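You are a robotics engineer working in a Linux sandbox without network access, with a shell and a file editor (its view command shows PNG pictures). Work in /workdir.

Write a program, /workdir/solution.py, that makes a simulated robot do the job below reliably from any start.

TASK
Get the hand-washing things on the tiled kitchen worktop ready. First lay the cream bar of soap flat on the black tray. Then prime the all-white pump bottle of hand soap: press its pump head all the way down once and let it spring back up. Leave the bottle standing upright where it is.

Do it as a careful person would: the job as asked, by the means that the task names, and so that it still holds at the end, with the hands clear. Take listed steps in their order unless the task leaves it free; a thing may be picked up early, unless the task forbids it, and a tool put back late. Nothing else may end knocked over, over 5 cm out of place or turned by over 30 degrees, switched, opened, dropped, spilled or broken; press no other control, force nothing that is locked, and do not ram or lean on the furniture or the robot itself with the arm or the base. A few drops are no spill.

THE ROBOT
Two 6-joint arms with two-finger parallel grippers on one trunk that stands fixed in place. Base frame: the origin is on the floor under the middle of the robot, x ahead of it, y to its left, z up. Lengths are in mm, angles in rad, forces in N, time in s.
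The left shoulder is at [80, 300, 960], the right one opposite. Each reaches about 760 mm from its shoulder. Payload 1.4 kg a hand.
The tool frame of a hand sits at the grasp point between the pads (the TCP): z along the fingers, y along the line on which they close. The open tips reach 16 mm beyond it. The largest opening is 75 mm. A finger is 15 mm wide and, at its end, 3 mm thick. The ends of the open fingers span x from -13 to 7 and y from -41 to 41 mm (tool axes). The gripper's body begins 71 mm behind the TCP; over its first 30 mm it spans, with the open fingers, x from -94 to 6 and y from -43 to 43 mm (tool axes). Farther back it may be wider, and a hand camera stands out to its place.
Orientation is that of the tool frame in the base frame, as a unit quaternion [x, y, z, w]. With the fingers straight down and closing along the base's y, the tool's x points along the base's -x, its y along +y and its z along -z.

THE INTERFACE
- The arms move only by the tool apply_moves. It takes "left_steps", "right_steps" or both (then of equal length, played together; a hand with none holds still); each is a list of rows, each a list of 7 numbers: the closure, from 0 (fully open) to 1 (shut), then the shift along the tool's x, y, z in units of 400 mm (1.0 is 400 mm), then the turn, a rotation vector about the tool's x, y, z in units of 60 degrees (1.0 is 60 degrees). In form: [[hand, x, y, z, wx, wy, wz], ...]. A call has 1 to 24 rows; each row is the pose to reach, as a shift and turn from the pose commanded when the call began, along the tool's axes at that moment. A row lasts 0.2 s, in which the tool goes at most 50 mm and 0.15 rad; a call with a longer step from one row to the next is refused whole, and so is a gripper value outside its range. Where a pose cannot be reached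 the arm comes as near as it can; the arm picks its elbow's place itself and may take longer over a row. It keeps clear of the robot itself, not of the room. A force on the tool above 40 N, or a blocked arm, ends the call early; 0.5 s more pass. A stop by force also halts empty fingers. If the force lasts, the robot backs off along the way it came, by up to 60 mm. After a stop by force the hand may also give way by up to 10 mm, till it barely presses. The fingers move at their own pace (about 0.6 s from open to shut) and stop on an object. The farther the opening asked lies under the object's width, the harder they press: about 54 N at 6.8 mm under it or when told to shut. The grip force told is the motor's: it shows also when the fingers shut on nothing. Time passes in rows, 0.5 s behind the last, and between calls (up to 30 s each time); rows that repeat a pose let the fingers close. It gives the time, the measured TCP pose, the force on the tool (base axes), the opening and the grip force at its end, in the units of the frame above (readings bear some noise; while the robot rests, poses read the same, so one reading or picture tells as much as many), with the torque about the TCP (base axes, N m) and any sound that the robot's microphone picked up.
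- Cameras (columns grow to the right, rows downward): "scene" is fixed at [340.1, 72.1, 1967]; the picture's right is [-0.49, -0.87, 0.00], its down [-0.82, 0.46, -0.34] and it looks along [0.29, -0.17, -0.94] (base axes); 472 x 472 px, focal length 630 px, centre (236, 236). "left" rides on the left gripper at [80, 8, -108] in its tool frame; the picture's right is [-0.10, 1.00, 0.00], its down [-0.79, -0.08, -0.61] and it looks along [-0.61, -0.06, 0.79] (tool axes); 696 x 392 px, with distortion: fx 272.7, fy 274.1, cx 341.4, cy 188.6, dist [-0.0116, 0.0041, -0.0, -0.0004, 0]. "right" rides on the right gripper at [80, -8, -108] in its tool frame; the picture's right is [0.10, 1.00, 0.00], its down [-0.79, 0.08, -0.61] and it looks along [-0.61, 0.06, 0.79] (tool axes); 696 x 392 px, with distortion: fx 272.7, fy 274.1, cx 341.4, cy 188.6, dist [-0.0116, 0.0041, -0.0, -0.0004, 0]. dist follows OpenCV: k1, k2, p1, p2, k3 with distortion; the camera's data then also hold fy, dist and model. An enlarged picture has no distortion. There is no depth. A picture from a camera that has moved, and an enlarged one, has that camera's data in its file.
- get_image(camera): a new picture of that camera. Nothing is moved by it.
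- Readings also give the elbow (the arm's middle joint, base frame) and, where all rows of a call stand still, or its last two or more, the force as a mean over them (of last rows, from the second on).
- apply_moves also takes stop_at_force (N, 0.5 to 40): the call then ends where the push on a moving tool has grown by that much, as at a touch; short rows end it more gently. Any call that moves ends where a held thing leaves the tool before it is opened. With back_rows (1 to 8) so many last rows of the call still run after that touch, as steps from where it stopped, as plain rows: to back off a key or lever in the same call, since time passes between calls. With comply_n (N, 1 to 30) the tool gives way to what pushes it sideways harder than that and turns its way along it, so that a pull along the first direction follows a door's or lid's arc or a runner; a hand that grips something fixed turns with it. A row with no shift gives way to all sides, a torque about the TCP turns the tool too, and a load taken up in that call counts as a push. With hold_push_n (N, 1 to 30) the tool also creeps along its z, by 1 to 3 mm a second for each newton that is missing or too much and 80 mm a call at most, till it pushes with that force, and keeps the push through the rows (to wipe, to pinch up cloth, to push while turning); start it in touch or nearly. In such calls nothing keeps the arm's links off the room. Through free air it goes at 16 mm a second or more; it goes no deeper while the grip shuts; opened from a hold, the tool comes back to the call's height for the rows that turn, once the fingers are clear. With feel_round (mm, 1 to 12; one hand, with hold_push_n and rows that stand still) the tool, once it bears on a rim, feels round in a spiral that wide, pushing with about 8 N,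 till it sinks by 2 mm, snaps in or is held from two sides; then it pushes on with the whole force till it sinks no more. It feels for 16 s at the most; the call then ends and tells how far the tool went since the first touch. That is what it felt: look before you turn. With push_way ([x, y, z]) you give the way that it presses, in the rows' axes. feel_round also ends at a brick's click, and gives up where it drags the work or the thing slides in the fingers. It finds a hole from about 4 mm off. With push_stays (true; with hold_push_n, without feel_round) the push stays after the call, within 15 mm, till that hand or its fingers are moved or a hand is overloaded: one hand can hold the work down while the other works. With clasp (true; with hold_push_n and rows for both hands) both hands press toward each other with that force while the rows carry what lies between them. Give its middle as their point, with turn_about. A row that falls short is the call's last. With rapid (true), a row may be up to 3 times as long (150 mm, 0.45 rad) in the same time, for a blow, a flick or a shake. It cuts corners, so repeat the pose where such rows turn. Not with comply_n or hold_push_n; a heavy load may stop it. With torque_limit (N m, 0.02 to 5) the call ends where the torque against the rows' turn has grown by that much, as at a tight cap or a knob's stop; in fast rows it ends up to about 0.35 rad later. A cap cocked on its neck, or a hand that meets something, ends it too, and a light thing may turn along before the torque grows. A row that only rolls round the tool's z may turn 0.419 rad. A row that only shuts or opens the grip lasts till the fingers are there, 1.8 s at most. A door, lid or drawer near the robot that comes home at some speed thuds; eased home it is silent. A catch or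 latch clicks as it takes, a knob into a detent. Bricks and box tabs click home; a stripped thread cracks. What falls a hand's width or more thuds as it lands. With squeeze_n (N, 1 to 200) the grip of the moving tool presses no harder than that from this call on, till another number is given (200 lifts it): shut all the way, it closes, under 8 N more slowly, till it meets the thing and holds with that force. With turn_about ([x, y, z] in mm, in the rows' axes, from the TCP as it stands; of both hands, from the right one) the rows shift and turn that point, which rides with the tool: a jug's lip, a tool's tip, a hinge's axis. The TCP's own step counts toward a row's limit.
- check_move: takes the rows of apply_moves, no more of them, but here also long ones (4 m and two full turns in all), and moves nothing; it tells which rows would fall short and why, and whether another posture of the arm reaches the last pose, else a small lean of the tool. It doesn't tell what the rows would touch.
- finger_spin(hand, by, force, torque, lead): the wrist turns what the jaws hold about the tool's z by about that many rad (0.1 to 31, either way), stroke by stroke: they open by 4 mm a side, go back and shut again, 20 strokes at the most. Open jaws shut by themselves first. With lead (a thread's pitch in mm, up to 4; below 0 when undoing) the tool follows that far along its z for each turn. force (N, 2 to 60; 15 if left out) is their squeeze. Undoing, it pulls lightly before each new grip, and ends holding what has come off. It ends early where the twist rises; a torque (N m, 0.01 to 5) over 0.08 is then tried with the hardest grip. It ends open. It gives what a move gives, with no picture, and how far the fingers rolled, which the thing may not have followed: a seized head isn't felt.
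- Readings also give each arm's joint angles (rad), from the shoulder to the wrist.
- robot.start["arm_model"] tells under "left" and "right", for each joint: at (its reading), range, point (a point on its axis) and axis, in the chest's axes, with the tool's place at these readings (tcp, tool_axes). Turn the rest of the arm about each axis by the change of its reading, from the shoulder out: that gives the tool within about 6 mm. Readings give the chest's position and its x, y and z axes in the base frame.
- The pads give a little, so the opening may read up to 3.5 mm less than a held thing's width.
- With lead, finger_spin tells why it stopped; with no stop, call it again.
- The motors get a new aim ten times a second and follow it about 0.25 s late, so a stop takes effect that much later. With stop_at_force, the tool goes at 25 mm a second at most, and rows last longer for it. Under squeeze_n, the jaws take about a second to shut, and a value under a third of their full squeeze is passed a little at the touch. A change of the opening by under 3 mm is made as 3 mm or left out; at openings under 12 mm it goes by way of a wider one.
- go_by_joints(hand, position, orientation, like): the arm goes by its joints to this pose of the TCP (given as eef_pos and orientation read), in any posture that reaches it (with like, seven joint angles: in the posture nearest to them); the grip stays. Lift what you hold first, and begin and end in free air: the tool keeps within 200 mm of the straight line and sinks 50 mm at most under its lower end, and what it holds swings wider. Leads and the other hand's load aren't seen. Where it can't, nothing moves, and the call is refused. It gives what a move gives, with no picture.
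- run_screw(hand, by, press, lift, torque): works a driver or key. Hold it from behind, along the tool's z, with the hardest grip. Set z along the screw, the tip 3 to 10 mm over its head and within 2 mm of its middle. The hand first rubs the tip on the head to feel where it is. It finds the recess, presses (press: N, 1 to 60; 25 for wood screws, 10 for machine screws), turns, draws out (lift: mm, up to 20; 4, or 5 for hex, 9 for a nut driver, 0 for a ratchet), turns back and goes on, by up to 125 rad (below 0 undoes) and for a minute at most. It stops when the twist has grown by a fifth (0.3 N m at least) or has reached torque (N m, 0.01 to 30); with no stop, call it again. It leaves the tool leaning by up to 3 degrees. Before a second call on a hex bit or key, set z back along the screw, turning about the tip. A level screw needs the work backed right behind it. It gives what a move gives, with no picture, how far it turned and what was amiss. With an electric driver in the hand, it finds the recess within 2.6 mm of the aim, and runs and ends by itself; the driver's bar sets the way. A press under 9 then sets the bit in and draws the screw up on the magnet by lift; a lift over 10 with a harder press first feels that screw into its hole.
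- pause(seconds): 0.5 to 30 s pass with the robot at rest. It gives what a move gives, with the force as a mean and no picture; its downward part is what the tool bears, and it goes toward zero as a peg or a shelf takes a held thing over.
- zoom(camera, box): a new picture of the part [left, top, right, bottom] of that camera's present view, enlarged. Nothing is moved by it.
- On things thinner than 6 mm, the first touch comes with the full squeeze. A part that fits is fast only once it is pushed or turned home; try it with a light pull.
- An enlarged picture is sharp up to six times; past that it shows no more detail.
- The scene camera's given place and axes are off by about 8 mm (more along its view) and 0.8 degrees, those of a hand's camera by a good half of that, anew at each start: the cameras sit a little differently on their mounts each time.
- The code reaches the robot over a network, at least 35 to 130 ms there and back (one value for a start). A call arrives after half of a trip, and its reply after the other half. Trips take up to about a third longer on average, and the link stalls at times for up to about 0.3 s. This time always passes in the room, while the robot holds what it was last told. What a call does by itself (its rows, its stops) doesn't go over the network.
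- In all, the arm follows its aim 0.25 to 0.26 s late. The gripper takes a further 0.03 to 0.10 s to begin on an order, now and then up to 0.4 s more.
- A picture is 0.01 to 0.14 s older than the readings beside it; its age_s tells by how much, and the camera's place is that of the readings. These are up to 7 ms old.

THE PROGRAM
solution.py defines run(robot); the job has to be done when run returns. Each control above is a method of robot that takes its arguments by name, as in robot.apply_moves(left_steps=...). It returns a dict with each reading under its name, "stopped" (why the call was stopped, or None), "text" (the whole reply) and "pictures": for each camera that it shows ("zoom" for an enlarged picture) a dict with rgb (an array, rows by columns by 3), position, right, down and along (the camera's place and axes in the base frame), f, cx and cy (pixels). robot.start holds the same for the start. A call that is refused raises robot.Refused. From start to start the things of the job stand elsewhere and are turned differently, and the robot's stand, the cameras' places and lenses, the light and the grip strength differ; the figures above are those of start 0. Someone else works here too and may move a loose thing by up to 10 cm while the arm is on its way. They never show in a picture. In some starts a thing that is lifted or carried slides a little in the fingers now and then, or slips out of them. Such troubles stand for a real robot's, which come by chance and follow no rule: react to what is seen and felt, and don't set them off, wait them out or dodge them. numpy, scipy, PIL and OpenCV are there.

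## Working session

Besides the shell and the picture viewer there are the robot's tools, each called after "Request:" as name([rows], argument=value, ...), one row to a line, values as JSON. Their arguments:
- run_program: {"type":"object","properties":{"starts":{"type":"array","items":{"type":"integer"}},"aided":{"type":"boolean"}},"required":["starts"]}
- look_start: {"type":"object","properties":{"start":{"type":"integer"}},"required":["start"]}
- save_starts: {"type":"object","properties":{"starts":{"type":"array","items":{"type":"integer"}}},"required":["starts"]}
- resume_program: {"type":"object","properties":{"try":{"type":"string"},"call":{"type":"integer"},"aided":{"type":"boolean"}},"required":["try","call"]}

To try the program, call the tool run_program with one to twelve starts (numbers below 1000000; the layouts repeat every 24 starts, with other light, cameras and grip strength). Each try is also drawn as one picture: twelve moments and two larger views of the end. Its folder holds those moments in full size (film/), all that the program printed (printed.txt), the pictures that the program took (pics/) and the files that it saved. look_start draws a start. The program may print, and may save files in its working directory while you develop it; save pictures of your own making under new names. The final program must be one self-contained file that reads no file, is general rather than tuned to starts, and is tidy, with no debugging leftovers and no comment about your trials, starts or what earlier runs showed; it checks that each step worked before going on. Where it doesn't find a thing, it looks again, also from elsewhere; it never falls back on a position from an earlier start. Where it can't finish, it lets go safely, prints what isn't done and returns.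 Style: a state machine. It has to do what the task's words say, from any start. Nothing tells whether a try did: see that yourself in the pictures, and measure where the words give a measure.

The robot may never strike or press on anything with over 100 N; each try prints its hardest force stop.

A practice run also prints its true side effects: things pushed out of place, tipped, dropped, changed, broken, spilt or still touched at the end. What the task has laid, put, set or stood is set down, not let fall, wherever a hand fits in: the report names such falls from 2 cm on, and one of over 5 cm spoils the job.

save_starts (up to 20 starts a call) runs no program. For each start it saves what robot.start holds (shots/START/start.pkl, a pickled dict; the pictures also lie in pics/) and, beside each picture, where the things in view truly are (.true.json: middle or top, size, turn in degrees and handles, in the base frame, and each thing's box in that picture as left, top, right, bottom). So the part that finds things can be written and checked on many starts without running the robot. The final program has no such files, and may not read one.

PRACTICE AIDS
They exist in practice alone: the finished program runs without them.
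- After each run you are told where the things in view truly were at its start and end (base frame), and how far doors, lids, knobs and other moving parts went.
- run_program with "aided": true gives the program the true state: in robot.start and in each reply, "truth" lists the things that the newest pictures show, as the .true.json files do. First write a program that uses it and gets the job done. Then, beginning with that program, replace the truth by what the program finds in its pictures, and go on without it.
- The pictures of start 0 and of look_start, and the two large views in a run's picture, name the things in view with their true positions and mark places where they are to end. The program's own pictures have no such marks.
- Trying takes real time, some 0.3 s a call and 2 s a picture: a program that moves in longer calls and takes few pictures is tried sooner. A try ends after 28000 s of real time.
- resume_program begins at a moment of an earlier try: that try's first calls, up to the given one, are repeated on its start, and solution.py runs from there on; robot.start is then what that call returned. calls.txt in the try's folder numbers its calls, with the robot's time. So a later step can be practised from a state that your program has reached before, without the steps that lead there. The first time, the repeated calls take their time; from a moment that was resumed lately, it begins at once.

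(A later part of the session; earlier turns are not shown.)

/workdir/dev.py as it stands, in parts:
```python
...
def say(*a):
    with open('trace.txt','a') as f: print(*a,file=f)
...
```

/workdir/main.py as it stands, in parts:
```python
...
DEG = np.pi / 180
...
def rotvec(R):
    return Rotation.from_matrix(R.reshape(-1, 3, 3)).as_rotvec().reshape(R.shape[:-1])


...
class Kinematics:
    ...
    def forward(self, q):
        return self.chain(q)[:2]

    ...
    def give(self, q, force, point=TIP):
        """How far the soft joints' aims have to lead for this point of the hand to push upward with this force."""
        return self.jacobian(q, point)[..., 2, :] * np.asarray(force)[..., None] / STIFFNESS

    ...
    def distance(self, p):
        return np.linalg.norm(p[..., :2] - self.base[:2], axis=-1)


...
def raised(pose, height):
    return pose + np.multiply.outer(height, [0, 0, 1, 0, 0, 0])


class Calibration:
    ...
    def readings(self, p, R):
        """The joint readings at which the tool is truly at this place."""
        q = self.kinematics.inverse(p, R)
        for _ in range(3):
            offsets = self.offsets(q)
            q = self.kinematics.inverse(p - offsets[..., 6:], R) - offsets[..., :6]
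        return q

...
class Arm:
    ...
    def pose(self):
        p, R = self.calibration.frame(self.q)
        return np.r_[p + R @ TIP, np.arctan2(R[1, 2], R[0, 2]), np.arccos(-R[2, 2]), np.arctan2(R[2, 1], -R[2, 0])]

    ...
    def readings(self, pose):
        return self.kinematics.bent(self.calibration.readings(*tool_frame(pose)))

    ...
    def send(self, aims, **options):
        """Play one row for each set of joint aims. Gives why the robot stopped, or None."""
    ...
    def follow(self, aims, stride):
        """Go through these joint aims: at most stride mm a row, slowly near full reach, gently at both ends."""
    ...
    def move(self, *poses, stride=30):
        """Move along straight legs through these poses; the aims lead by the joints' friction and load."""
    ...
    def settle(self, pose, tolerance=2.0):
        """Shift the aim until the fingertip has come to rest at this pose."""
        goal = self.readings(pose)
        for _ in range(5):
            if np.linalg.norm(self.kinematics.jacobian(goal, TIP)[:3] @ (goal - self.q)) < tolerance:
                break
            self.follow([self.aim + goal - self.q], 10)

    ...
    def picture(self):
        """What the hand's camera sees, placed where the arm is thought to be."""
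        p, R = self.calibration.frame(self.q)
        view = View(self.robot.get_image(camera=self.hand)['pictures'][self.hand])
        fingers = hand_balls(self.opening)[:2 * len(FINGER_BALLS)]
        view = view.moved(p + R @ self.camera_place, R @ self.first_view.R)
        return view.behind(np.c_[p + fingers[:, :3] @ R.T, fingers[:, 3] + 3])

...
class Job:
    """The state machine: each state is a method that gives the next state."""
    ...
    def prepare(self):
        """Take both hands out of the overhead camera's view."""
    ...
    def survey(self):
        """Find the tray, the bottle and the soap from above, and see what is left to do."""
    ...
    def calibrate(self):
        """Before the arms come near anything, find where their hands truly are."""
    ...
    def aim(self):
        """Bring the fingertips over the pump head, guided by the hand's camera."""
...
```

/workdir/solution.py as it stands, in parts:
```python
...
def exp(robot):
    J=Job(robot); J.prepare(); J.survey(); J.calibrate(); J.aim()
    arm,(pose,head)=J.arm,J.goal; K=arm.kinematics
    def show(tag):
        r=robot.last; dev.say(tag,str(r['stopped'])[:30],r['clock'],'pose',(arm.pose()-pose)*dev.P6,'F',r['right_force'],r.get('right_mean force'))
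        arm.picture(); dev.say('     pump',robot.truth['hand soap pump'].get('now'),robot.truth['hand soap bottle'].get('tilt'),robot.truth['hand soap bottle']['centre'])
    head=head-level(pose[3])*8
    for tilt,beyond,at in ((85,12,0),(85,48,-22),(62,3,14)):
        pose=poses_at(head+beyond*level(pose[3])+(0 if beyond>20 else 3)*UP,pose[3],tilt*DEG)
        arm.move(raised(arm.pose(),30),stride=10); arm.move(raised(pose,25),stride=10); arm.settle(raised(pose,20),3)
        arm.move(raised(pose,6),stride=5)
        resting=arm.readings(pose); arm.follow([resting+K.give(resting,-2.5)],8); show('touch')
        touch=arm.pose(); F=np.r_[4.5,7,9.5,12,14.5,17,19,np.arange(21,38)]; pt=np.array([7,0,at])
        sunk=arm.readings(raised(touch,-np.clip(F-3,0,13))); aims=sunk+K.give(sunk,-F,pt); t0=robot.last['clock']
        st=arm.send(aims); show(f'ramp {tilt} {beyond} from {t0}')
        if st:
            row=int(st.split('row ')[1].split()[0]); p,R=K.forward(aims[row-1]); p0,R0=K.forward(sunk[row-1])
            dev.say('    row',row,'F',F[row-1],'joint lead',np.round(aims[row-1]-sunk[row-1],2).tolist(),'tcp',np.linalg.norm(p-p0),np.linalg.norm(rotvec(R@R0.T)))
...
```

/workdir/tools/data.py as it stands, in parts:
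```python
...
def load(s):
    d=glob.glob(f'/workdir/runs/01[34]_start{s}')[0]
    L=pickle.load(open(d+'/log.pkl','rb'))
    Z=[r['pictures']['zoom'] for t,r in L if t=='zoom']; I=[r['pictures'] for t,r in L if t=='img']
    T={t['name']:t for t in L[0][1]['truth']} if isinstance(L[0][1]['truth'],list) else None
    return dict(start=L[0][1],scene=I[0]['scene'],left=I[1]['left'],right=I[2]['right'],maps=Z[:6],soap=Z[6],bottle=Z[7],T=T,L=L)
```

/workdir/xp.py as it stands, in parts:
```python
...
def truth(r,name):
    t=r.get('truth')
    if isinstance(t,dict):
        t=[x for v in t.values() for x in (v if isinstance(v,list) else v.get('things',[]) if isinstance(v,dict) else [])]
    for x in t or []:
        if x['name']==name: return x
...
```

```bash
cd /workdir && python3 - <<'E'
s=open('solution.py').read()
s=s.replace("8); show('touch')","8); t0=robot.last['clock']; show('touch')").replace("; t0=robot.last['clock']\n        st","\n        st")
open('solution.py','w').write(s)
E
cat solution.py | sed -n 12,22p; cat runs/027*/trace.txt | tail -30
```

```text
    for tilt,beyond,at in ((85,12,0),(85,48,-22),(62,3,14)):
        pose=poses_at(head+beyond*level(pose[3])+(0 if beyond>20 else 3)*UP,pose[3],tilt*DEG)
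        arm.move(raised(arm.pose(),30),stride=10); arm.move(raised(pose,25),stride=10); arm.settle(raised(pose,20),3)
        arm.move(raised(pose,6),stride=5)
        resting=arm.readings(pose); arm.follow([resting+K.give(resting,-2.5)],8); t0=robot.last['clock']; show('touch')
        touch=arm.pose(); F=np.r_[4.5,7,9.5,12,14.5,17,19,np.arange(21,38)]; pt=np.array([7,0,at])
        sunk=arm.readings(raised(touch,-np.clip(F-3,0,13))); aims=sunk+K.give(sunk,-F,pt)
        st=arm.send(aims); show(f'ramp {tilt} {beyond} from {t0}')
        if st:
            row=int(st.split('row ')[1].split()[0]); p,R=K.forward(aims[row-1]); p0,R0=K.forward(sunk[row-1])
            dev.say('    row',row,'F',F[row-1],'joint lead',np.round(aims[row-1]-sunk[row-1],2).tolist(),'tcp',np.linalg.norm(p-p0),np.linalg.norm(rotvec(R@R0.T)))
    32 watch [-0.1  0.3 -0.2] 0.57 1.0
    32       [-0.  -0.2 89.2] 0.63 0.6
    34 watch [-0.1  0.4 -0.2] 0.63 1.0
    34       [-0.  -0.3 -0.9] 0.64 0.6
   look 36 right True pose [ 588.8 -491.1  941.9  -16.2   35.5    3.2] moved [  4.    0.2 -10.    4.    1.2   3.3] 1.4s
> aim 38  
   grip 39 right 0.89 7.4
    41 watch [-0.1  0.3 -0.2] 0.63 1.0
    41       [ 0.   0.  -0.8] 0.64 0.6
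    43 watch [-0.1  0.3 -0.2] 0.6 0.96
    43       [-0.  -0.1 -0.5] 0.64 0.6
   settle 46 [ 1.   0.5 -8. ] -> [ 1.6  0.5 -2.   0.  -0.2 -0.1] 2
    47 watch [-0.1  0.4 -0.2] 0.59 0.95
    47       [-0.  -0.  -0.4] 0.65 0.6
    48 pump [ 4.6  1.  -3.5] 0.53
   settle 50 [-0.4 -0.5 -8.2] -> [2.2 0.4 0.1 0.2 0.4 0. ] 1
    51 pump [ 0.4 -2.4 -0.7] 0.63
   settle 53 [-0.6 -0.1 -6.8] -> [ 0.9 -0.1 -0.4 -0.1 -0.5 -0. ] 1
   settle 58 [-0.7  0.5  9.5] -> [-0.4 -0.1  0.4  0.   0.  -0.1] 3
touch None 75.9 pose [-0.2 -0.3 -2.2 -0.1 -0.5  0. ] F [1.8, -0.1, 2.8] None
     pump 0.5 0 [647.0, -309.0, 957.0]
Traceback (most recent call last):
  File "/workdir/dev.py", line 69, in run
    try: (fn or main.run)(spy)
         ~~~~~~~~~~~~~~~~^^^^^
  File "solution.py", line 18, in exp
    sunk=arm.readings(raised(touch,-np.clip(F-3,0,13))); aims=sunk+K.give(sunk,-F,pt); t0=robot.last['clock']
                                                                                          ~~~~~~~~~~^^^^^^^^^
KeyError: 'clock'
```

Request:
run_program(starts=[2], aided=true)

```text
start 2: the program ran to its end; ended at 115 s after 82 calls; force stops 0; side effects: hand soap pump is still touched; picture: runs/028_start2/film.png
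truly, at the start (base frame, mm): bar of soap middle [627.0, 86.0, 892.0], turned -134.0 degrees; tea tray top [636.0, -260.0, 886.0], turned -77.0 degrees; hand soap pump middle [646.0, -301.0, 1051.0], slid to -0.0 (shut 0.0, open 13.0); left burner knob middle [507.0, -430.0, 780.0], turned to -0.0 degrees (shut 0.0, open 150.0); lacquer tray middle [636.0, -260.0, 890.0], turned -77.0 degrees; rear burner knob middle [507.0, -430.0, 700.0], turned to 0.0 degrees (shut 0.0, open 150.0); hand soap bottle middle [647.0, -309.0, 957.0], turned -167.0 degrees; chopstick drawer middle [702.0, -61.0, 767.0], slid to 0.0 (shut 0.0, open 400.0); right sink cupboard door middle [523.0, 448.0, 505.0], turned to 0.0 degrees (shut 0.0, open 100.0); fish grill drawer middle [602.0, -655.0, 704.0], slid to 0.0 (shut 0.0, open 320.0)
truly, at the end (base frame, mm): bar of soap middle [627.0, 86.0, 892.0], turned -134.0 degrees; tea tray top [636.0, -260.0, 886.0], turned -77.0 degrees; hand soap pump middle [640.0, -301.0, 1050.0], slid to 1.1 (shut 0.0, open 13.0); hand soap bottle middle [641.0, -309.0, 957.0], turned -168.0 degrees; lacquer tray middle [636.0, -260.0, 890.0], turned -77.0 degrees; chopstick drawer middle [702.0, -61.0, 767.0], slid to 0.0 (shut 0.0, open 400.0)
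truly, parts that move: hand soap pump slides from 0 (shut) to 13 (open) mm: -0 at the start, -0 to 3.8 on the way, 1.1 at the end; left burner knob turns from 0 (shut) to 150 (open) degrees: -0 at the start, -0 to -0 on the way, -0 at the end; rear burner knob turns from 0 (shut) to 150 (open) degrees: 0 at the start, 0 to 0 on the way, 0 at the end; chopstick drawer slides from 0 (shut) to 400 (open) mm: 0 at the start, 0 to 0 on the way, 0 at the end; right sink cupboard door turns from 0 (shut) to 100 (open) degrees: 0 at the start, 0 to 0 on the way, 0 at the end; fish grill drawer slides from 0 (shut) to 320 (open) mm: 0 at the start, 0 to 0 on the way, 0 at the end
```

```bash
cd /workdir && tail -22 runs/028*/trace.txt; cat runs/028*/calls.txt | tail -24 | cut -c1-200
```

```text
   settle 53 [-1.  -0.  -6.6] -> [ 0.3  0.6 -2.8  0.1 -0.5  0.1] 1
   settle 58 [-1.2  0.3  7.3] -> [-0.5  0.3  0.9  0.1  0.2 -0.1] 3
touch None 74.9 pose [-0.6  0.2 -1.7 -0.  -0.5 -0. ] F [2.8, -0.3, 3.6] None
     pump 0.7 0 [647.0, -309.0, 957.0]
   STOP 62 stopped in row 14 (right hand): the arm was blocked (hand on something outside); the commanded pose is now the
ramp 85 12 from 74.9 stopped in row 14 (right hand) 78.3 pose [-4.4 -0.  -5.6  0.   2.1  0. ] F [-10.6, 0.2, 2.0] None
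     pump 1.6 0 [648.0, -309.0, 957.0]
    row 14 F 27.0 joint lead [0.0, 0.19, 0.16, 0.62, -0.0, -0.01] tcp 302.9385290276992 0.9658316006425792
   settle 68 [  4.9   0.2 -17.9] -> [-0.6  0.4  0.7  0.  -0.1  0.1] 3
touch None 93.3 pose [ 4.5  0.3 -5.8  0.  -1.7 -0.1] F [1.2, 0.3, 5.0] None
     pump 2.8 1 [648.0, -308.0, 958.0]
   STOP 72 stopped in row 13 (right hand): the arm was blocked (hand on something outside); the commanded pose is now the
ramp 85 48 from 93.3 stopped in row 13 (right hand) 96.4 pose [-0.7 -2.4 -3.1 -0.2  1.3 -0.3] F [-13.2, -0.2, 1.8] None
     pump 1.9 5 [654.0, -307.0, 959.0]
    row 13 F 26.0 joint lead [0.0, 0.19, 0.15, 0.53, -0.0, -0.01] tcp 288.45910226500564 0.8692370431044666
   settle 77 [  5.9   1.5 -21.2] -> [ 0.2  0.1 -1.5  0.  -0.   0.2] 2
touch None 111.2 pose [ 9.4 -0.1 -4.2  0.  -1.8 -0.1] F [2.4, 0.2, 5.3] None
     pump 2.6 0 [645.0, -309.0, 957.0]
   STOP 81 stopped in row 15 (right hand): the arm was blocked (hand on something outside); the commanded pose is now the
ramp 62 3 from 111.2 stopped in row 15 (right hand) 114.8 pose [25.7  0.7  0.5  0.3  2.5 -0.8] F [-7.0, -0.1, 1.4] None
     pump 3.8 0 [641.0, -309.0, 957.0]
    row 15 F 28.0 joint lead [0.0, 0.2, 0.15, 0.51, -0.01, -0.0] tcp 248.78982514608214 0.8643200385649425
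59 73.1 s apply_moves
60 74.9 s apply_moves
61 75.0 s get_image
62 78.3 s apply_moves
63 78.4 s get_image
64 80.5 s apply_moves
65 83.3 s apply_moves
66 85.0 s apply_moves
67 86.4 s apply_moves
68 87.6 s apply_moves
69 91.4 s apply_moves
70 93.3 s apply_moves
71 93.4 s get_image
72 96.4 s apply_moves
73 96.5 s get_image
74 98.6 s apply_moves
75 102.8 s apply_moves
76 104.7 s apply_moves
77 106.1 s apply_moves
78 109.2 s apply_moves
79 111.2 s apply_moves
80 111.3 s get_image
81 114.8 s apply_moves
82 115.0 s get_image
```

```bash
cd /workdir/tools && python3 - <<'E'
import sys,pickle,glob
sys.path.insert(0,'/workdir')
L=pickle.load(open(glob.glob('/workdir/runs/028*/log.pkl')[0],'rb'))
for e in L:
    if e[0]=='call' and e[3].get('stopped'):
        print(e[3]['text'][:1500]); print([k for k in e[3]]); break
E
cd /workdir; grep -l stop_at_force runs/*/solution.py 2>/dev/null | head -20; ls runs | tr '\n' ' '; ls runs/028*
```

```text
clock: 78.3
left_eef_pos: [367.8, 354.5, 998.8]
left_orientation: [-0.084, 0.952, 0.022, 0.294]
left_force: [0.2, -0.2, -0.2]
left_torque: [-0.01, -0.04, -0.02]
left_opening: 74.9
left_finger_force: 0.1
left_joint angles: [-0.18, -0.223, 0.0, 2.016, 0.75, 1.56, 0.0]
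left_elbow: [22.0, 292.9, 1216.9]
right_eef_pos: [648.1, -305.1, 1041.5]
right_orientation: [0.043, 0.746, -0.006, 0.664]
right_force: [-10.6, 0.2, 2.0]
right_torque: [-0.03, -0.19, 0.01]
right_opening: 7.4
right_finger_force: 0.1
right_joint angles: [0.009, 0.386, 0.0, 1.794, -0.49, 1.646, 0.058]
right_elbow: [180.2, -298.9, 1204.8]
right joints allow a turn about the tool's z of: [1.92, -2.094]
chest position: [-0.0, 0.0, 960.1]
chest axes: [[1.0, 0.0002, 0.0002], [-0.0002, 1.0, 0.0], [-0.0002, 0.0, 1.0]]
stops so far: 1
stopped in row 14 (right hand): the arm was blocked (hand on something outside); the commanded pose is now the measured one
['stopped', 'text', 'clock', 'left_eef_pos', 'left_orientation', 'left_force', 'left_torque', 'left_opening', 'left_finger_force', 'left_joint angles', 'left_elbow', 'right_eef_pos', 'right_orientation', 'right_force', 'right_torque', 'right_opening', 'right_finger_force', 'right_joint angles', 'right_elbow', "right joints allow a turn about the tool's z of", 'chest position', 'chest axes', 'stops so far', 'stopped in row 14 (right hand)', 'truth', 'pictures']
runs/004_start0/solution.py
runs/005_start0/solution.py
runs/010_start0/solution.py
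runs/011_start0/solution.py
003_start0 004_start0 005_start0 006_start0 007_start0 007_start17 007_start22 008_start0 009_start0 010_start0 011_start0 012_start0 013_start0 013_start1 013_start10 013_start11 013_start2 013_start3 013_start4 013_start5 013_start6 013_start7 013_start8 013_start9 014_start12 014_start13 014_start14 014_start15 014_start16 014_start17 014_start18 014_start19 014_start20 014_start21 014_start22 014_start23 015_start0 015_start2 016_start0 017_start0 017_start3 018_start0 018_start2 018_start3 019_start0 019_start2 020_start0 021_start0 022_start0 022_start2 022_start22 022_start5 023_start0 024_start0 025_start0 026_start0 027_start2 028_start2 calls.txt
film
film.png
log.pkl
pics
printed.txt
solution.py
trace.txt
```

```bash
cd /workdir; for r in 004 005 010 011; do echo == $r; grep -n -B2 -A3 stop_at_force runs/${r}_start0/solution.py | cut -c1-260; cat runs/${r}_start0/printed.txt | cut -c1-230 | tail -22; done
```

```text
== 004
12-        p=np.array([60,300,0])+(r+20)*np.array([np.cos(-.17),np.sin(-.17),0])
13-        x.go(h,p+[0,0,990],pose(-10,t)); x.img('left')
14:        x.shift(h,[0,0,-115],step=5,stop_at_force=10); x.img('left')
15-        x.shift(h,[0,0,60])
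16-    x.save()
move None 1.4 [396.9, 299.8, 988.4] tilt 0.6 F [3.2, 0.0, 0.0]  op 74.9 []
go None 2.8 [678.5, 102.2, 1128.7] tilt 90.6 F [-3.6, 0.8, 0.8]  op 74.9 []
go None 3.8 [678.3, 101.1, 1127.8] tilt 90.6 F [-4.2, 1.1, -0.2]  op 74.9 []
move None 5.2 [678.2, 100.5, 1128.2] tilt 90.6 F [0.1, 0.1, 1.0] [0.14, -0.03, 1.37] op 0.0 []
go None 6.1 [678.1, 100.1, 1128.0] tilt 90.6 F [-3.0, 1.0, -0.4]  op 0.0 []
Traceback (most recent call last):
  File "solution.py", line 13, in run
    x.go(h,p+[0,0,990],pose(-10,t)); x.img('left')
    ~~~~^^^^^^^^^^^^^^^^^^^^^^^^^^^
  File "/workdir/xp.py", line 14, in go
    return s.up('go',s.r.go_by_joints(hand=h,position=list(map(float,p)),orientation=Rot.from_matrix(R).as_quat().tolist()),h)
                     ~~~~~~~~~~~~~~~~^^^^^^^^^^^^^^^^^^^^^^^^^^^^^^^^^^^^^^^^^^^^^^^^^^^^^^^^^^^^^^^^^^^^^^^^^^^^^^^^^^^^^^
Refused: it found no way there; nothing moved
== 005
10-        p=np.array([60,300,0])+(r+20)*np.array([np.cos(-.2),np.sin(-.2),0])
11-        x.go(h,p+[0,0,965],pose(-11,t)); x.img('left')
12:        x.shift(h,[0,0,-92],step=5,stop_at_force=10); x.img('left')
13-        x.shift(h,[0,0,60])
14-    x.save()
move None 1.4 [396.6, 299.8, 988.4] tilt 0.5 F [1.9, -0.1, -0.6]  op 0.0 []
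go None 2.9 [602.7, 58.0, 1112.8] tilt 89.1 F [4.9, -3.5, -0.3]  op 0.0 []
go None 4.9 [602.5, 158.0, 1114.5] tilt 89.3 F [5.4, -0.6, 1.3]  op 0.0 []
go None 6.5 [735.7, 164.6, 970.1] tilt 65.7 F [-11.1, 2.7, -2.6]  op 0.0 []
move stopped in row 13 (left hand): the force on the tool changed by as much as was asked; the commanded pose now lies on the row's line, as far along as the tool got 9.7 [734.9, 164.6, 926.6] tilt 65.1 F [-4.1, 0.6, -0.3]  op 0.0
move None 10.9 [736.4, 164.1, 985.1] tilt 65.6 F [-4.7, 1.5, -2.9]  op 0.0 []
go None 11.8 [704.4, 170.6, 953.2] tilt 54.6 F [12.0, -2.5, 0.4]  op 0.0 []
move stopped in row 16 (left hand): the force on the tool changed by as much as was asked; the commanded pose now lies on the row's line, as far along as the tool got 15.6 [704.8, 172.1, 904.3] tilt 55.8 F [-3.5, 1.7, -0.1]  op 0.
move None 16.8 [705.0, 173.4, 959.3] tilt 55.6 F [-3.5, 0.3, -2.8]  op 0.0 []
go None 17.7 [663.2, 179.2, 952.1] tilt 44.0 F [-8.9, 2.1, -3.2]  op 0.0 []
move stopped in row 2 (left hand): the force on the tool changed by as much as was asked; the commanded pose now lies on the row's line, as far along as the tool got 18.7 [665.1, 179.6, 951.8] tilt 44.7 F [7.0, -0.6, 2.3]  op 0.0 
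move None 19.7 [664.3, 178.5, 1026.2] tilt 48.3 F [-5.5, 1.4, 1.0]  op 0.0 ['left hand out of reach, approached as far as the arm canrow 2 (row 2: the arm is stretched; short by 9.0 mm and 0.0 rad)']
== 010
16-    F=list(np.linspace(0,18,13)[1:])+[18]*6
17-    seat(); rep(x.up('T1',robot.apply_moves(right_steps=pressrows(x,h,F,drop=np.minimum(13,np.array(F)))),h))
18:    seat(); rep(x.up('T2',robot.apply_moves(right_steps=pressrows(x,h,F,drop=np.minimum(13,np.array(F))),stop_at_force=12),h))
19-    F=list(np.linspace(0,18,21)[1:])
20-    seat(); rep(x.up('T4',robot.apply_moves(right_steps=pressrows(x,h,F,drop=np.minimum(13,np.array(F)))),h))
21-    seat(); row=pressrows(x,h,[14],drop=[13])[0]; p0,R0=x.pose(h)
== 011
25-    seat(); rows=pressrows(x,h,F,drop=np.minimum(13,np.array(F)))
26-    back=[[1,*(np.array(rows[-1][1:4])-np.array(way)*k*10/400).tolist(),*rows[-1][4:]] for k in(1,2,3)]
27:    rep(x.up('T3',robot.apply_moves(right_steps=rows+back,stop_at_force=25,back_rows=3),h))
28-    seat(); x.shift(h,[0,0,50]); x.shift(h,-u*120); x.zoomat([729,-190,885],100)
29-    x.save()
```

```bash
cd /workdir; for r in 010 011; do echo == $r; cat runs/${r}_start0/solution.py | cut -c1-260; cat runs/${r}_start0/printed.txt | cut -c1-330 | tail -22; ls runs/${r}_start0; done; cat xp.py | cut -c1-220
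```

```text
== 010
import sys
sys.path.insert(0,'/workdir')
from xp import *
def run(robot):
    x=X(robot); h='right'
    pump=np.array([727.8,-136.7,1057])+[20,-15,-24]
    x.shift(h,[0,0,100],cl=1)
    az=azim(h,pump); R=pose(az,82); u=np.array([np.cos(np.radians(az)),np.sin(np.radians(az)),0])
    x.go(h,pump-u*150+[0,0,50],R)
    x.move(h,pump-u*4+[0,0,45],R)
    def seat():
        x.go(h,pump-u*4+[0,0,35],R)
        x.move(h,pump-u*4+[0,0,5],R,step=5,hold=2)
    def rep(r):
        say(extra(r)); x.img(h); say('   pump',truth(x.last,'hand soap pump')['now'],truth(x.last,'hand soap bottle'))
    F=list(np.linspace(0,18,13)[1:])+[18]*6
    seat(); rep(x.up('T1',robot.apply_moves(right_steps=pressrows(x,h,F,drop=np.minimum(13,np.array(F)))),h))
    seat(); rep(x.up('T2',robot.apply_moves(right_steps=pressrows(x,h,F,drop=np.minimum(13,np.array(F))),stop_at_force=12),h))
    F=list(np.linspace(0,18,21)[1:])
    seat(); rep(x.up('T4',robot.apply_moves(right_steps=pressrows(x,h,F,drop=np.minimum(13,np.array(F)))),h))
    seat(); row=pressrows(x,h,[14],drop=[13])[0]; p0,R0=x.pose(h)
    try: rep(x.go(h,p0+R0@np.array(row[1:4])*400,R0@Rot.from_rotvec(np.array(row[4:])*np.pi/3).as_matrix()))
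    except robot.Refused as e: say(e)
    rep(x.up('pause',robot.pause(seconds=1),h))
    x.save()
calls.txt
film
film.png
log.pkl
pics
printed.txt
solution.py
trace.txt
== 011
import sys
sys.path.insert(0,'/workdir')
from xp import *
def run(robot):
    x=X(robot); h='right'
    pump=np.array([727.8,-136.7,1057])+[20,-15,-24]
    x.shift(h,[0,0,100],cl=1)
    az=azim(h,pump); R=pose(az,82); u=np.array([np.cos(np.radians(az)),np.sin(np.radians(az)),0])
    x.go(h,pump-u*150+[0,0,50],R)
    x.move(h,pump-u*4+[0,0,45],R)
    def seat():
        x.move(h,pump-u*4+[0,0,45],R,step=10,hold=2)
        x.move(h,pump-u*4+[0,0,25],R,step=10,hold=2)
        x.move(h,pump-u*4+[0,0,3],R,step=5,hold=2)
    def rep(r):
        say(extra(r)); x.img(h); say('   pump',truth(x.last,'hand soap pump')['now'],truth(x.last,'hand soap bottle')['tilt'])
    F=list(np.linspace(0,18,13)[1:])+[18]*6
    seat(); way=(x.pose(h)[1].T@[0,0,-1]).tolist()
    rep(x.up('T1',robot.apply_moves(right_steps=pressrows(x,h,F,drop=np.minimum(13,np.array(F))),hold_push_n=18,push_way=way,push_stays=True),h))
    rep(x.up('pause',robot.pause(seconds=1),h))
    seat()
    rep(x.up('T2',robot.apply_moves(right_steps=[[1,0,0,0,0,0,0]]*15,hold_push_n=18,push_way=way,push_stays=True),h))
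    rep(x.up('pause',robot.pause(seconds=2),h))
    F=list(np.linspace(0,30,19)[1:])
    seat(); rows=pressrows(x,h,F,drop=np.minimum(13,np.array(F)))
    back=[[1,*(np.array(rows[-1][1:4])-np.array(way)*k*10/400).tolist(),*rows[-1][4:]] for k in(1,2,3)]
    rep(x.up('T3',robot.apply_moves(right_steps=rows+back,stop_at_force=25,back_rows=3),h))
    seat(); x.shift(h,[0,0,50]); x.shift(h,-u*120); x.zoomat([729,-190,885],100)
    x.save()
calls.txt
film
film.png
log.pkl
pics
printed.txt
solution.py
trace.txt
import pickle,numpy as np
from kin import *
np.set_printoptions(precision=2,suppress=True,linewidth=200)
class X:
    def __init__(s,robot):
        s.r=robot; s.last=dict(robot.start); s.LOG=[('start',robot.start)]
        s.K={h:Kin(robot.start,h) for h in('left','right')}; s.cl={'left':0,'right':0}
    def up(s,tag,r,h=None):
        s.LOG.append((tag,r)); s.last.update({k:v for k,v in r.items() if k!='pictures'})
        if h: say(tag,r['stopped'],r['clock'],r[h+'_eef_pos'],'tilt %.1f'%np.degrees(np.arccos(-s.pose(h)[1][2,2])),'F',r[h+'_force'],r.get(h+'_mean force',''),'op',r[h+'_opening'],[k+str(r[k]) for k in r if 'reach' in k
        return r
    def pose(s,h): return np.array(s.last[h+'_eef_pos']),Rot.from_quat(s.last[h+'_orientation']).as_matrix()
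    def go(s,h,p,R):
        return s.up('go',s.r.go_by_joints(hand=h,position=list(map(float,p)),orientation=Rot.from_matrix(R).as_quat().tolist()),h)
    def move(s,h,p,R=None,step=30,cl=None,hold=0,**kw):
        p0,R0=s.pose(h); R=R0 if R is None else R
        if cl is not None: s.cl[h]=cl
        d=R0.T@(np.array(p)-p0); w=Rot.from_matrix(R0.T@R).as_rotvec()
        n=int(max(1,np.ceil(np.linalg.norm(d)/step),np.ceil(np.linalg.norm(w)/0.12)))
        rows=[[s.cl[h],*(d*k/n/400),*(w*k/n/(np.pi/3))] for k in list(range(1,n+1))+[n]*hold]
        return s.up('move',s.r.apply_moves(**{h+'_steps':[[float(v) for v in r] for r in rows]},**kw),h)
    def shift(s,h,d,**kw): return s.move(h,s.pose(h)[0]+d,**kw)
    def img(s,c): return s.up('img',s.r.get_image(camera=c))['pictures'][c]
    def zoom(s,c,box): return s.up('zoom',s.r.zoom(camera=c,box=[float(b) for b in box]))['pictures']['zoom']
    def zoomat(s,p,half):
        c=s.r.start['pictures']['scene']; u=proj(c,p); hw=half*c['f']/((np.array(p)-c['position'])@c['along'])
        u=np.clip(u,hw,472-hw)
        return s.zoom('scene',[u[0]-hw,u[1]-hw,u[0]+hw,u[1]+hw])
    def save(s): pickle.dump(s.LOG,open('log.pkl','wb'))
def proj(c,p):
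    d=np.asarray(p,float)-c['position']; z=d@c['along']
    return np.stack([c['cx']+c['f']*(d@c['right'])/z,c['cy']+c.get('fy',c['f'])*(d@c['down'])/z],-1)
def truth(r,name):
    t=r.get('truth')
    if isinstance(t,dict):
        t=[x for v in t.values() for x in (v if isinstance(v,list) else v.get('things',[]) if isinstance(v,dict) else [])]
    for x in t or []:
        if x['name']==name: return x
def azim(h,p): return np.degrees(np.arctan2(p[1]-(300 if h=='left' else -300),p[0]-60))
def say(*a):
    with open('trace.txt','a') as f: print(*a,file=f)
KP=np.array([80,80,80,10,10,10.])*1000
def pressrows(x,h,forces,pt=(4,0,12.),cl=1,drop=None):
    K=x.K[h]; q=np.array(x.last[h+'_joint angles'])[J]; p0,R0,P,A=K.chain(q)
    c=p0+R0@pt; Jv=np.cross(A,c-P); rows=[]
    for i,F in enumerate(forces):
        d=0 if drop is None else drop[i]
        qq=K.ik(p0-[0,0,d],R0,q)[0] if d else q
        p,R=K.fk(qq+Jv@[0,0,-F]/KP)
        rows.append([cl,*map(float,R0.T@(p-p0)/400),*map(float,Rot.from_matrix(R0.T@R).as_rotvec()/(np.pi/3))])
    return rows
def extra(r): return [l for l in r['text'].split('\n') if not l.startswith(('left_','right_','chest','clock','stops')) and 'allow a turn' not in l]
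def pathrows(x,h,items,pt=(4,0,14.),cl=1):
    """items: (shift, force down)"""
    K=x.K[h]; q=np.array(x.last[h+'_joint angles'])[J]; p0,R0=K.fk(q); rows=[]
    for d,F in items:
        q=K.ik(p0+d,R0,q)[0]; p,R,P,A=K.chain(q); Jv=np.cross(A,p+R@pt-P)
        p,R=K.fk(q+Jv@[0,0,-F]/KP)
        rows.append([cl,*map(float,R0.T@(p-p0)/400),*map(float,Rot.from_matrix(R0.T@R).as_rotvec()/(np.pi/3))])
    return rows
```

```bash
cd /workdir; for r in 010 011; do echo == $r; grep -v '^move\|^go' runs/${r}_start0/trace.txt | cut -c1-420;  done
```

```text
== 010
T1 stopped in row 18 (right hand): the arm was blocked (hand on something outside); the commanded pose is now the measured one 12.3 [748.8, -151.1, 1041.8] tilt 86.5 F [-10.5, -2.7, 0.7] [-2.63, -1.02, 18.04] op 0.0 []
['stopped in row 18 (right hand): the arm was blocked (hand on something outside); the commanded pose is now the measured one']
   pump 1.0 {'name': 'hand soap bottle', 'centre': [732.0, -154.0, 957.0], 'size': [50.0, 50.0, 144.0], 'yaw': -4.0, 'tilt': 0, 'foot_top_z': [885.0, 1029.0]}
T2 stopped in row 8 (right hand): the force on the tool changed by as much as was asked; the commanded pose now lies on the row's line, as far along as the tool got 22.4 [742.8, -152.7, 1037.4] tilt 82.8 F [-0.5, 0.6, 1.4]  op 0.0 []
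["stopped in row 8 (right hand): the force on the tool changed by as much as was asked; the commanded pose now lies on the row's line, as far along as the tool got"]
   pump 0.6 {'name': 'hand soap bottle', 'centre': [732.0, -154.0, 957.0], 'size': [50.0, 50.0, 144.0], 'yaw': -4.0, 'tilt': 0, 'foot_top_z': [885.0, 1029.0]}
T4 stopped in row 20 (right hand): the arm was blocked (hand on something outside); the commanded pose is now the measured one 30.7 [746.6, -152.1, 1043.3] tilt 85.4 F [-3.7, -1.6, 0.7]  op 0.0 []
['stopped in row 20 (right hand): the arm was blocked (hand on something outside); the commanded pose is now the measured one']
   pump -0.0 {'name': 'hand soap bottle', 'centre': [732.0, -154.0, 957.0], 'size': [50.0, 50.0, 144.0], 'yaw': -4.0, 'tilt': 0, 'foot_top_z': [885.0, 1029.0]}
[]
   pump 9.2 {'name': 'hand soap bottle', 'centre': [732.0, -154.0, 957.0], 'size': [50.0, 50.0, 144.0], 'yaw': -4.0, 'tilt': 0, 'foot_top_z': [885.0, 1029.0]}
pause None 35.7 [741.5, -152.9, 1022.8] tilt 80.4 F [-3.4, -1.4, 13.7] [-3.89, -0.82, 13.2] op 0.0 []
[]
   pump 9.4 {'name': 'hand soap bottle', 'centre': [733.0, -153.0, 957.0], 'size': [50.0, 50.0, 144.0], 'yaw': -4.0, 'tilt': 0, 'foot_top_z': [885.0, 1029.0]}
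== 011
T1 stopped in row 14 (right hand): the arm was blocked (hand on something outside); the commanded pose is now the measured one 12.5 [746.7, -152.1, 1031.1] tilt 92.1 F [-17.9, -3.0, 0.4] [-5.19, -1.28, 20.49] op 0.0 []
['stopped in row 14 (right hand): the arm was blocked (hand on something outside); the commanded pose is now the measured one']
   pump 1.7 4
pause None 14.2 [754.0, -151.0, 1035.4] tilt 91.9 F [0.7, 0.4, 0.3] [-0.1, 0.19, 0.29] op 0.0 []
[]
   pump 1.6 5
T2 stopped in row 15 (right hand): the arm was blocked (hand on something outside); the commanded pose is now the measured one 23.0 [752.4, -151.5, 1040.6] tilt 93.7 F [1.3, -0.3, -0.3] [0.78, 0.12, 4.39] op 0.0 []
['stopped in row 15 (right hand): the arm was blocked (hand on something outside); the commanded pose is now the measured one']
   pump -0.0 0
pause None 25.6 [752.3, -151.4, 1040.0] tilt 93.6 F [1.2, 0.3, -0.1] [0.8, 0.19, -0.3] op 0.0 []
[]
   pump -0.0 0
T3 stopped in row 15 (right hand): the arm was blocked (hand on something outside); the commanded pose is now the measured one 44.8 [740.7, -149.5, 1033.0] tilt 85.2 F [-12.0, -3.4, 1.1]  op 0.0 []
['stopped in row 15 (right hand): the arm was blocked (hand on something outside); the commanded pose is now the measured one']
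   pump 0.0 4
```

```bash
cd /workdir && ls runs/028*/film; cat > solution.py <<'E'
import sys
sys.path.insert(0,'/workdir')
import dev,pickle,main
from main import *
def exp(robot):
    J=Job(robot); J.prepare(); J.survey(); J.calibrate(); J.aim()
    arm,(pose,head)=J.arm,J.goal; K=arm.kinematics
    def show(tag):
        r=robot.last; dev.say(tag,str(r['stopped'])[:30],r['clock'],'pose',(arm.pose()-pose)*dev.P6,'F',r['right_force'],r.get('right_mean force'))
        arm.picture(); dev.say('     pump',robot.truth['hand soap pump'].get('now'),robot.truth['hand soap bottle'].get('tilt'),robot.truth['hand soap bottle']['centre'])
    dev.say('tilt',pose[4]/DEG,'r',K.distance(head))
    for step in (1.0,0.5):
        arm.move(raised(arm.pose(),30),stride=10); arm.move(raised(pose,25),stride=10); arm.settle(raised(pose,20),3)
        arm.move(raised(pose,6),stride=5)
        resting=arm.readings(pose); arm.follow([resting+K.give(resting,-2.5)],8); show('touch')
        touch=arm.pose(); F=np.r_[4.5,7,9.5,12,14.5,17,18+step*np.arange(18)]; pt=np.array([7,0,6])
        sunk=arm.readings(raised(touch,-np.clip(F-3,0,13))); aims=sunk+K.give(sunk,-F,pt)
        st=arm.send(aims); show(f'ramp {step}')
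        if st:
            row=int(st.split('row ')[1].split()[0]); p,R=K.forward(aims[row-1]); p0,R0=K.forward(sunk[row-1])
            dev.say('    row',row,'F',F[row-1],'joint lead',np.round(aims[row-1]-sunk[row-1],3).tolist(),'tcp',np.linalg.norm(p-p0),np.linalg.norm(rotvec(R@R0.T)))
    arm.move(raised(arm.pose(),30),stride=10)
def run(robot):
    dev.run(robot,exp)
E
```

```text
00_0s.png
01_5s.png
02_21s.png
03_33s.png
04_46s.png
05_58s.png
06_64s.png
07_75s.png
08_86s.png
09_97s.png
10_109s.png
11_115s.png
```

Request:
run_program(starts=[22,3], aided=true)

```text
start 22: the program ran to its end; ended at 98 s after 66 calls; force stops 0; side effects: none; picture: runs/029_start22/film.png
truly, at the start (base frame, mm): bar of soap middle [688.0, 101.0, 892.0], turned -12.0 degrees; tea tray top [794.0, -136.0, 885.0], turned -77.0 degrees; hand soap pump middle [804.0, -177.0, 1050.0], slid to -0.0 (shut 0.0, open 13.0); left burner knob middle [507.0, -480.0, 780.0], turned to 0.0 degrees (shut 0.0, open 150.0); rear burner knob middle [507.0, -480.0, 700.0], turned to 0.0 degrees (shut 0.0, open 150.0); chopstick drawer middle [702.0, -111.0, 767.0], slid to 0.0 (shut 0.0, open 400.0); right sink cupboard door middle [523.0, 398.0, 505.0], turned to 0.0 degrees (shut 0.0, open 100.0); lacquer tray middle [794.0, -136.0, 889.0], turned -77.0 degrees; hand soap bottle middle [806.0, -185.0, 957.0], turned -166.0 degrees
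truly, at the end (base frame, mm): bar of soap middle [688.0, 101.0, 892.0], turned -12.0 degrees; tea tray top [794.0, -136.0, 885.0], turned -77.0 degrees; hand soap pump middle [805.0, -178.0, 1050.0], slid to -0.0 (shut 0.0, open 13.0); hand soap bottle middle [807.0, -186.0, 957.0], turned -166.0 degrees; lacquer tray middle [794.0, -136.0, 889.0], turned -77.0 degrees; chopstick drawer middle [702.0, -111.0, 767.0], slid to 0.0 (shut 0.0, open 400.0); kettle plug middle [1161.0, -100.0, 985.0], turned -90.0 degrees
truly, parts that move: hand soap pump slides from 0 (shut) to 13 (open) mm: -0 at the start, -0 to 4.3 on the way, -0 at the end; left burner knob turns from 0 (shut) to 150 (open) degrees: 0 at the start, 0 to 0 on the way, 0 at the end; rear burner knob turns from 0 (shut) to 150 (open) degrees: 0 at the start, 0 to 0 on the way, 0 at the end; chopstick drawer slides from 0 (shut) to 400 (open) mm: 0 at the start, 0 to 0 on the way, 0 at the end; right sink cupboard door turns from 0 (shut) to 100 (open) degrees: 0 at the start, 0 to 0 on the way, 0 at the end

start 3: the program ran to its end; ended at 95 s after 70 calls; force stops 0; side effects: none; picture: runs/029_start3/film.png
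truly, at the start (base frame, mm): bar of soap middle [633.0, 73.0, 892.0], turned 159.0 degrees; tea tray top [655.0, -214.0, 885.0], turned -99.0 degrees; hand soap pump middle [648.0, -255.0, 1050.0], slid to -0.0 (shut 0.0, open 13.0); left burner knob middle [507.0, -430.0, 780.0], turned to 0.0 degrees (shut 0.0, open 150.0); rear burner knob middle [507.0, -430.0, 700.0], turned to -0.0 degrees (shut 0.0, open 150.0); hand soap bottle middle [647.0, -263.0, 957.0], turned 171.0 degrees; lacquer tray middle [655.0, -214.0, 889.0], turned -99.0 degrees; chopstick drawer middle [702.0, -61.0, 767.0], slid to 0.0 (shut 0.0, open 400.0); right sink cupboard door middle [523.0, 448.0, 505.0], turned to 0.0 degrees (shut 0.0, open 100.0); fish grill drawer middle [602.0, -655.0, 704.0], slid to 0.0 (shut 0.0, open 320.0)
truly, at the end (base frame, mm): bar of soap middle [633.0, 73.0, 892.0], turned 159.0 degrees; tea tray top [655.0, -214.0, 885.0], turned -99.0 degrees; hand soap pump middle [648.0, -255.0, 1050.0], slid to -0.0 (shut 0.0, open 13.0); hand soap bottle middle [647.0, -263.0, 957.0], turned 171.0 degrees; lacquer tray middle [655.0, -214.0, 889.0], turned -99.0 degrees; left burner knob middle [507.0, -430.0, 780.0], turned to 0.0 degrees (shut 0.0, open 150.0); chopstick drawer middle [702.0, -61.0, 767.0], slid to 0.0 (shut 0.0, open 400.0); rear burner knob middle [507.0, -430.0, 700.0], turned to -0.0 degrees (shut 0.0, open 150.0)
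truly, parts that move: hand soap pump slides from 0 (shut) to 13 (open) mm: -0 at the start, -0 to 3.3 on the way, -0 at the end; left burner knob turns from 0 (shut) to 150 (open) degrees: 0 at the start, 0 to 0 on the way, 0 at the end; rear burner knob turns from 0 (shut) to 150 (open) degrees: -0 at the start, -0 to -0 on the way, -0 at the end; chopstick drawer slides from 0 (shut) to 400 (open) mm: 0 at the start, 0 to 0 on the way, 0 at the end; right sink cupboard door turns from 0 (shut) to 100 (open) degrees: 0 at the start, 0 to 0 on the way, 0 at the end; fish grill drawer slides from 0 (shut) to 320 (open) mm: 0 at the start, 0 to 0 on the way, 0 at the end
```

```bash
cd /workdir && for d in runs/029*; do echo $d; sed -n '/^tilt/,$p' $d/trace.txt | grep -v 'settle\|STOP'; done
```

```text
runs/029_start22
tilt 92.0 r 748.9488879111806
touch None 69.8 pose [ 0.8  0.1 -6.1  0.1 -0.5 -0.1] F [6.0, 1.0, 3.7] None
     pump 1.7 0 [806.0, -185.0, 957.0]
ramp 1.0 stopped in row 12 (right hand) 72.8 pose [-7.1  1.4 -6.  -0.   2.3 -0.1] F [-26.4, -5.3, -2.0] None
     pump -0.0 1 [809.0, -185.0, 957.0]
    row 12 F 23.0 joint lead [0.0, 0.21, 0.144, 0.573, 0.001, -0.009] tcp 340.29693743023233 0.9275345706091893
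touch None 93.6 pose [  2.3   2.1 -11.2   0.1  -1.8  -0.4] F [-2.4, 0.4, 4.7] None
     pump 4.3 0 [808.0, -185.0, 957.0]
ramp 0.5 stopped in row 9 (right hand): 95.9 pose [-6.  -1.7 -3.1 -0.2  2.9 -0.4] F [-18.4, -2.7, -0.8] None
     pump 3.3 4 [813.0, -184.0, 959.0]
    row 9 F 19.0 joint lead [0.0, 0.174, 0.119, 0.472, 0.001, -0.007] tcp 285.0844142013786 0.7649533512635874
runs/029_start3
tilt 82.0 r 583.0304325776694
touch None 72.6 pose [-0.5  0.3 -2.1 -0.  -0.5 -0.1] F [2.5, 0.5, 3.4] None
     pump 0.7 0 [647.0, -263.0, 957.0]
ramp 1.0 stopped in row 15 (right hand) 76.3 pose [ 0.2  1.8 -5.8  0.1  2.7  0.2] F [-8.2, -1.9, 2.3] None
     pump 1.2 0 [647.0, -263.0, 957.0]
    row 15 F 26.0 joint lead [0.0, 0.186, 0.153, 0.605, 0.002, -0.0] tcp 295.32872977508464 0.9450722646823395
touch None 89.3 pose [ 0.1 -1.2 -4.  -0.2 -2.5 -0.4] F [1.9, 0.3, 5.2] None
     pump 1.9 0 [647.0, -263.0, 957.0]
ramp 0.5 stopped in row 15 (right hand) 92.9 pose [ 2.  -1.5 -6.5 -0.3  0.1 -0.3] F [-5.8, -0.7, 1.5] None
     pump 0.5 0 [647.0, -263.0, 957.0]
    row 15 F 22.0 joint lead [0.0, 0.158, 0.13, 0.504, 0.001, 0.0] tcp 251.44363273787718 0.791843658772889
```

```bash
cd /workdir && cat > solution.py <<'E'
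import sys
sys.path.insert(0,'/workdir')
import dev,pickle,main
from main import *
def exp(robot):
    J=Job(robot); J.prepare(); J.survey(); J.calibrate(); J.aim()
    arm,(pose,head)=J.arm,J.goal; K=arm.kinematics
    def show(tag):
        r=robot.last; dev.say(tag,str(r['stopped'])[:30],r['clock'],'pose',(arm.pose()-pose)*dev.P6,'F',r['right_force'],r.get('right_mean force'))
        arm.picture(); dev.say('     pump',robot.truth['hand soap pump'].get('now'),robot.truth['hand soap bottle'].get('tilt'),robot.truth['hand soap bottle']['centre'])
    dev.say('tilt',pose[4]/DEG,'r',K.distance(head))
    def stroke(top,up,hold,down): return np.r_[np.linspace(2.5,top,up+1)[1:],[top]*hold,np.linspace(top,2.5,down+1)[1:]]
    def ramp(top): return np.minimum(2.5+2.5*np.arange(1,25),top)
    for name,F in (('s26',stroke(26,9,2,10)),('s26b',stroke(26,11,3,10)),('s30',stroke(30,10,2,11)),('h8',ramp(8)),('h12',ramp(12)),('h17',ramp(17)),('h22',ramp(22)),('h35',ramp(35))):
        arm.move(raised(arm.pose(),30),stride=10); arm.move(raised(pose,25),stride=10); arm.settle(raised(pose,20),3)
        arm.move(raised(pose,6),stride=5)
        resting=arm.readings(pose); arm.follow([resting+K.give(resting,-2.5)],8); show('touch')
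        touch=arm.pose(); pt=np.array([7,0,6])
        sunk=arm.readings(raised(touch,-np.clip(F-3,0,13))); aims=sunk+K.give(sunk,-F,pt)
        try: st=arm.send(aims)
        except robot.Refused as e: dev.say(name,e); continue
        show(f'RAMP {name}')
    arm.move(raised(arm.pose(),30),stride=10)
def run(robot):
    dev.run(robot,exp)
E
```

```text
(no output)
```

Request:
run_program(starts=[22,3], aided=true)

```text
start 22: the program ran to its end; ended at 103 s after 65 calls; force stops 0; side effects: none; picture: runs/030_start22/film.png
truly, at the start (base frame, mm): bar of soap middle [688.0, 101.0, 892.0], turned -12.0 degrees; tea tray top [794.0, -136.0, 885.0], turned -77.0 degrees; hand soap pump middle [804.0, -177.0, 1050.0], slid to -0.0 (shut 0.0, open 13.0); left burner knob middle [507.0, -480.0, 780.0], turned to 0.0 degrees (shut 0.0, open 150.0); rear burner knob middle [507.0, -480.0, 700.0], turned to 0.0 degrees (shut 0.0, open 150.0); chopstick drawer middle [702.0, -111.0, 767.0], slid to 0.0 (shut 0.0, open 400.0); right sink cupboard door middle [523.0, 398.0, 505.0], turned to 0.0 degrees (shut 0.0, open 100.0); lacquer tray middle [794.0, -136.0, 889.0], turned -77.0 degrees; hand soap bottle middle [806.0, -185.0, 957.0], turned -166.0 degrees
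truly, at the end (base frame, mm): bar of soap middle [688.0, 101.0, 892.0], turned -12.0 degrees; tea tray top [794.0, -136.0, 885.0], turned -77.0 degrees; hand soap pump middle [802.0, -177.0, 1050.0], slid to -0.0 (shut 0.0, open 13.0); hand soap bottle middle [804.0, -185.0, 957.0], turned -167.0 degrees; lacquer tray middle [794.0, -136.0, 889.0], turned -77.0 degrees; chopstick drawer middle [702.0, -111.0, 767.0], slid to 0.0 (shut 0.0, open 400.0); kettle plug middle [1161.0, -100.0, 985.0], turned -90.0 degrees; kettle cord middle [1195.0, -136.0, 1067.0]
truly, parts that move: hand soap pump slides from 0 (shut) to 13 (open) mm: -0 at the start, -0 to 4.5 on the way, -0 at the end; left burner knob turns from 0 (shut) to 150 (open) degrees: 0 at the start, 0 to 0 on the way, 0 at the end; rear burner knob turns from 0 (shut) to 150 (open) degrees: 0 at the start, 0 to 0 on the way, 0 at the end; chopstick drawer slides from 0 (shut) to 400 (open) mm: 0 at the start, 0 to 0 on the way, 0 at the end; right sink cupboard door turns from 0 (shut) to 100 (open) degrees: 0 at the start, 0 to 0 on the way, 0 at the end
                ~~^^^^^^^^^^^^^^^
  File "/workdir/main.py", line 814, in settle
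    self.follow([self.aim + goal - self.q], 10)
    ~~~~~~~~~~~^^^^^^^^^^^^^^^^^^^^^^^^^^^^^^^^
  File "/workdir/main.py", line 797, in follow
    raise Trouble(f'the {self.hand} arm {stopped}')
main.Trouble: the right arm stopped in row 13 (right hand): the arm was blocked; the commanded pose is now the measured one

start 3: the program ran to its end; ended at 194 s after 125 calls; force stops 0; side effects: hand soap pump is still touched; picture: runs/030_start3/film.png
truly, at the start (base frame, mm): bar of soap middle [633.0, 73.0, 892.0], turned 159.0 degrees; tea tray top [655.0, -214.0, 885.0], turned -99.0 degrees; hand soap pump middle [648.0, -255.0, 1050.0], slid to -0.0 (shut 0.0, open 13.0); left burner knob middle [507.0, -430.0, 780.0], turned to 0.0 degrees (shut 0.0, open 150.0); rear burner knob middle [507.0, -430.0, 700.0], turned to -0.0 degrees (shut 0.0, open 150.0); hand soap bottle middle [647.0, -263.0, 957.0], turned 171.0 degrees; lacquer tray middle [655.0, -214.0, 889.0], turned -99.0 degrees; chopstick drawer middle [702.0, -61.0, 767.0], slid to 0.0 (shut 0.0, open 400.0); right sink cupboard door middle [523.0, 448.0, 505.0], turned to 0.0 degrees (shut 0.0, open 100.0); fish grill drawer middle [602.0, -655.0, 704.0], slid to 0.0 (shut 0.0, open 320.0)
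truly, at the end (base frame, mm): bar of soap middle [582.0, 65.0, 892.0], turned 161.0 degrees; tea tray top [655.0, -214.0, 885.0], turned -99.0 degrees; hand soap pump middle [652.0, -263.0, 1051.0], slid to -0.0 (shut 0.0, open 13.0); hand soap bottle middle [649.0, -271.0, 958.0], turned -178.0 degrees; lacquer tray middle [655.0, -214.0, 889.0], turned -99.0 degrees; left burner knob middle [507.0, -430.0, 780.0], turned to 0.0 degrees (shut 0.0, open 150.0); chopstick drawer middle [702.0, -61.0, 767.0], slid to 0.0 (shut 0.0, open 400.0); rear burner knob middle [507.0, -430.0, 700.0], turned to -0.0 degrees (shut 0.0, open 150.0)
truly, parts that move: hand soap pump slides from 0 (shut) to 13 (open) mm: -0 at the start, -0 to 3.1 on the way, -0 at the end; left burner knob turns from 0 (shut) to 150 (open) degrees: 0 at the start, 0 to 0 on the way, 0 at the end; rear burner knob turns from 0 (shut) to 150 (open) degrees: -0 at the start, -0 to -0 on the way, -0 at the end; chopstick drawer slides from 0 (shut) to 400 (open) mm: 0 at the start, 0 to 0 on the way, 0 at the end; right sink cupboard door turns from 0 (shut) to 100 (open) degrees: 0 at the start, 0 to 0 on the way, 0 at the end; fish grill drawer slides from 0 (shut) to 320 (open) mm: 0 at the start, 0 to 0 on the way, 0 at the end
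```

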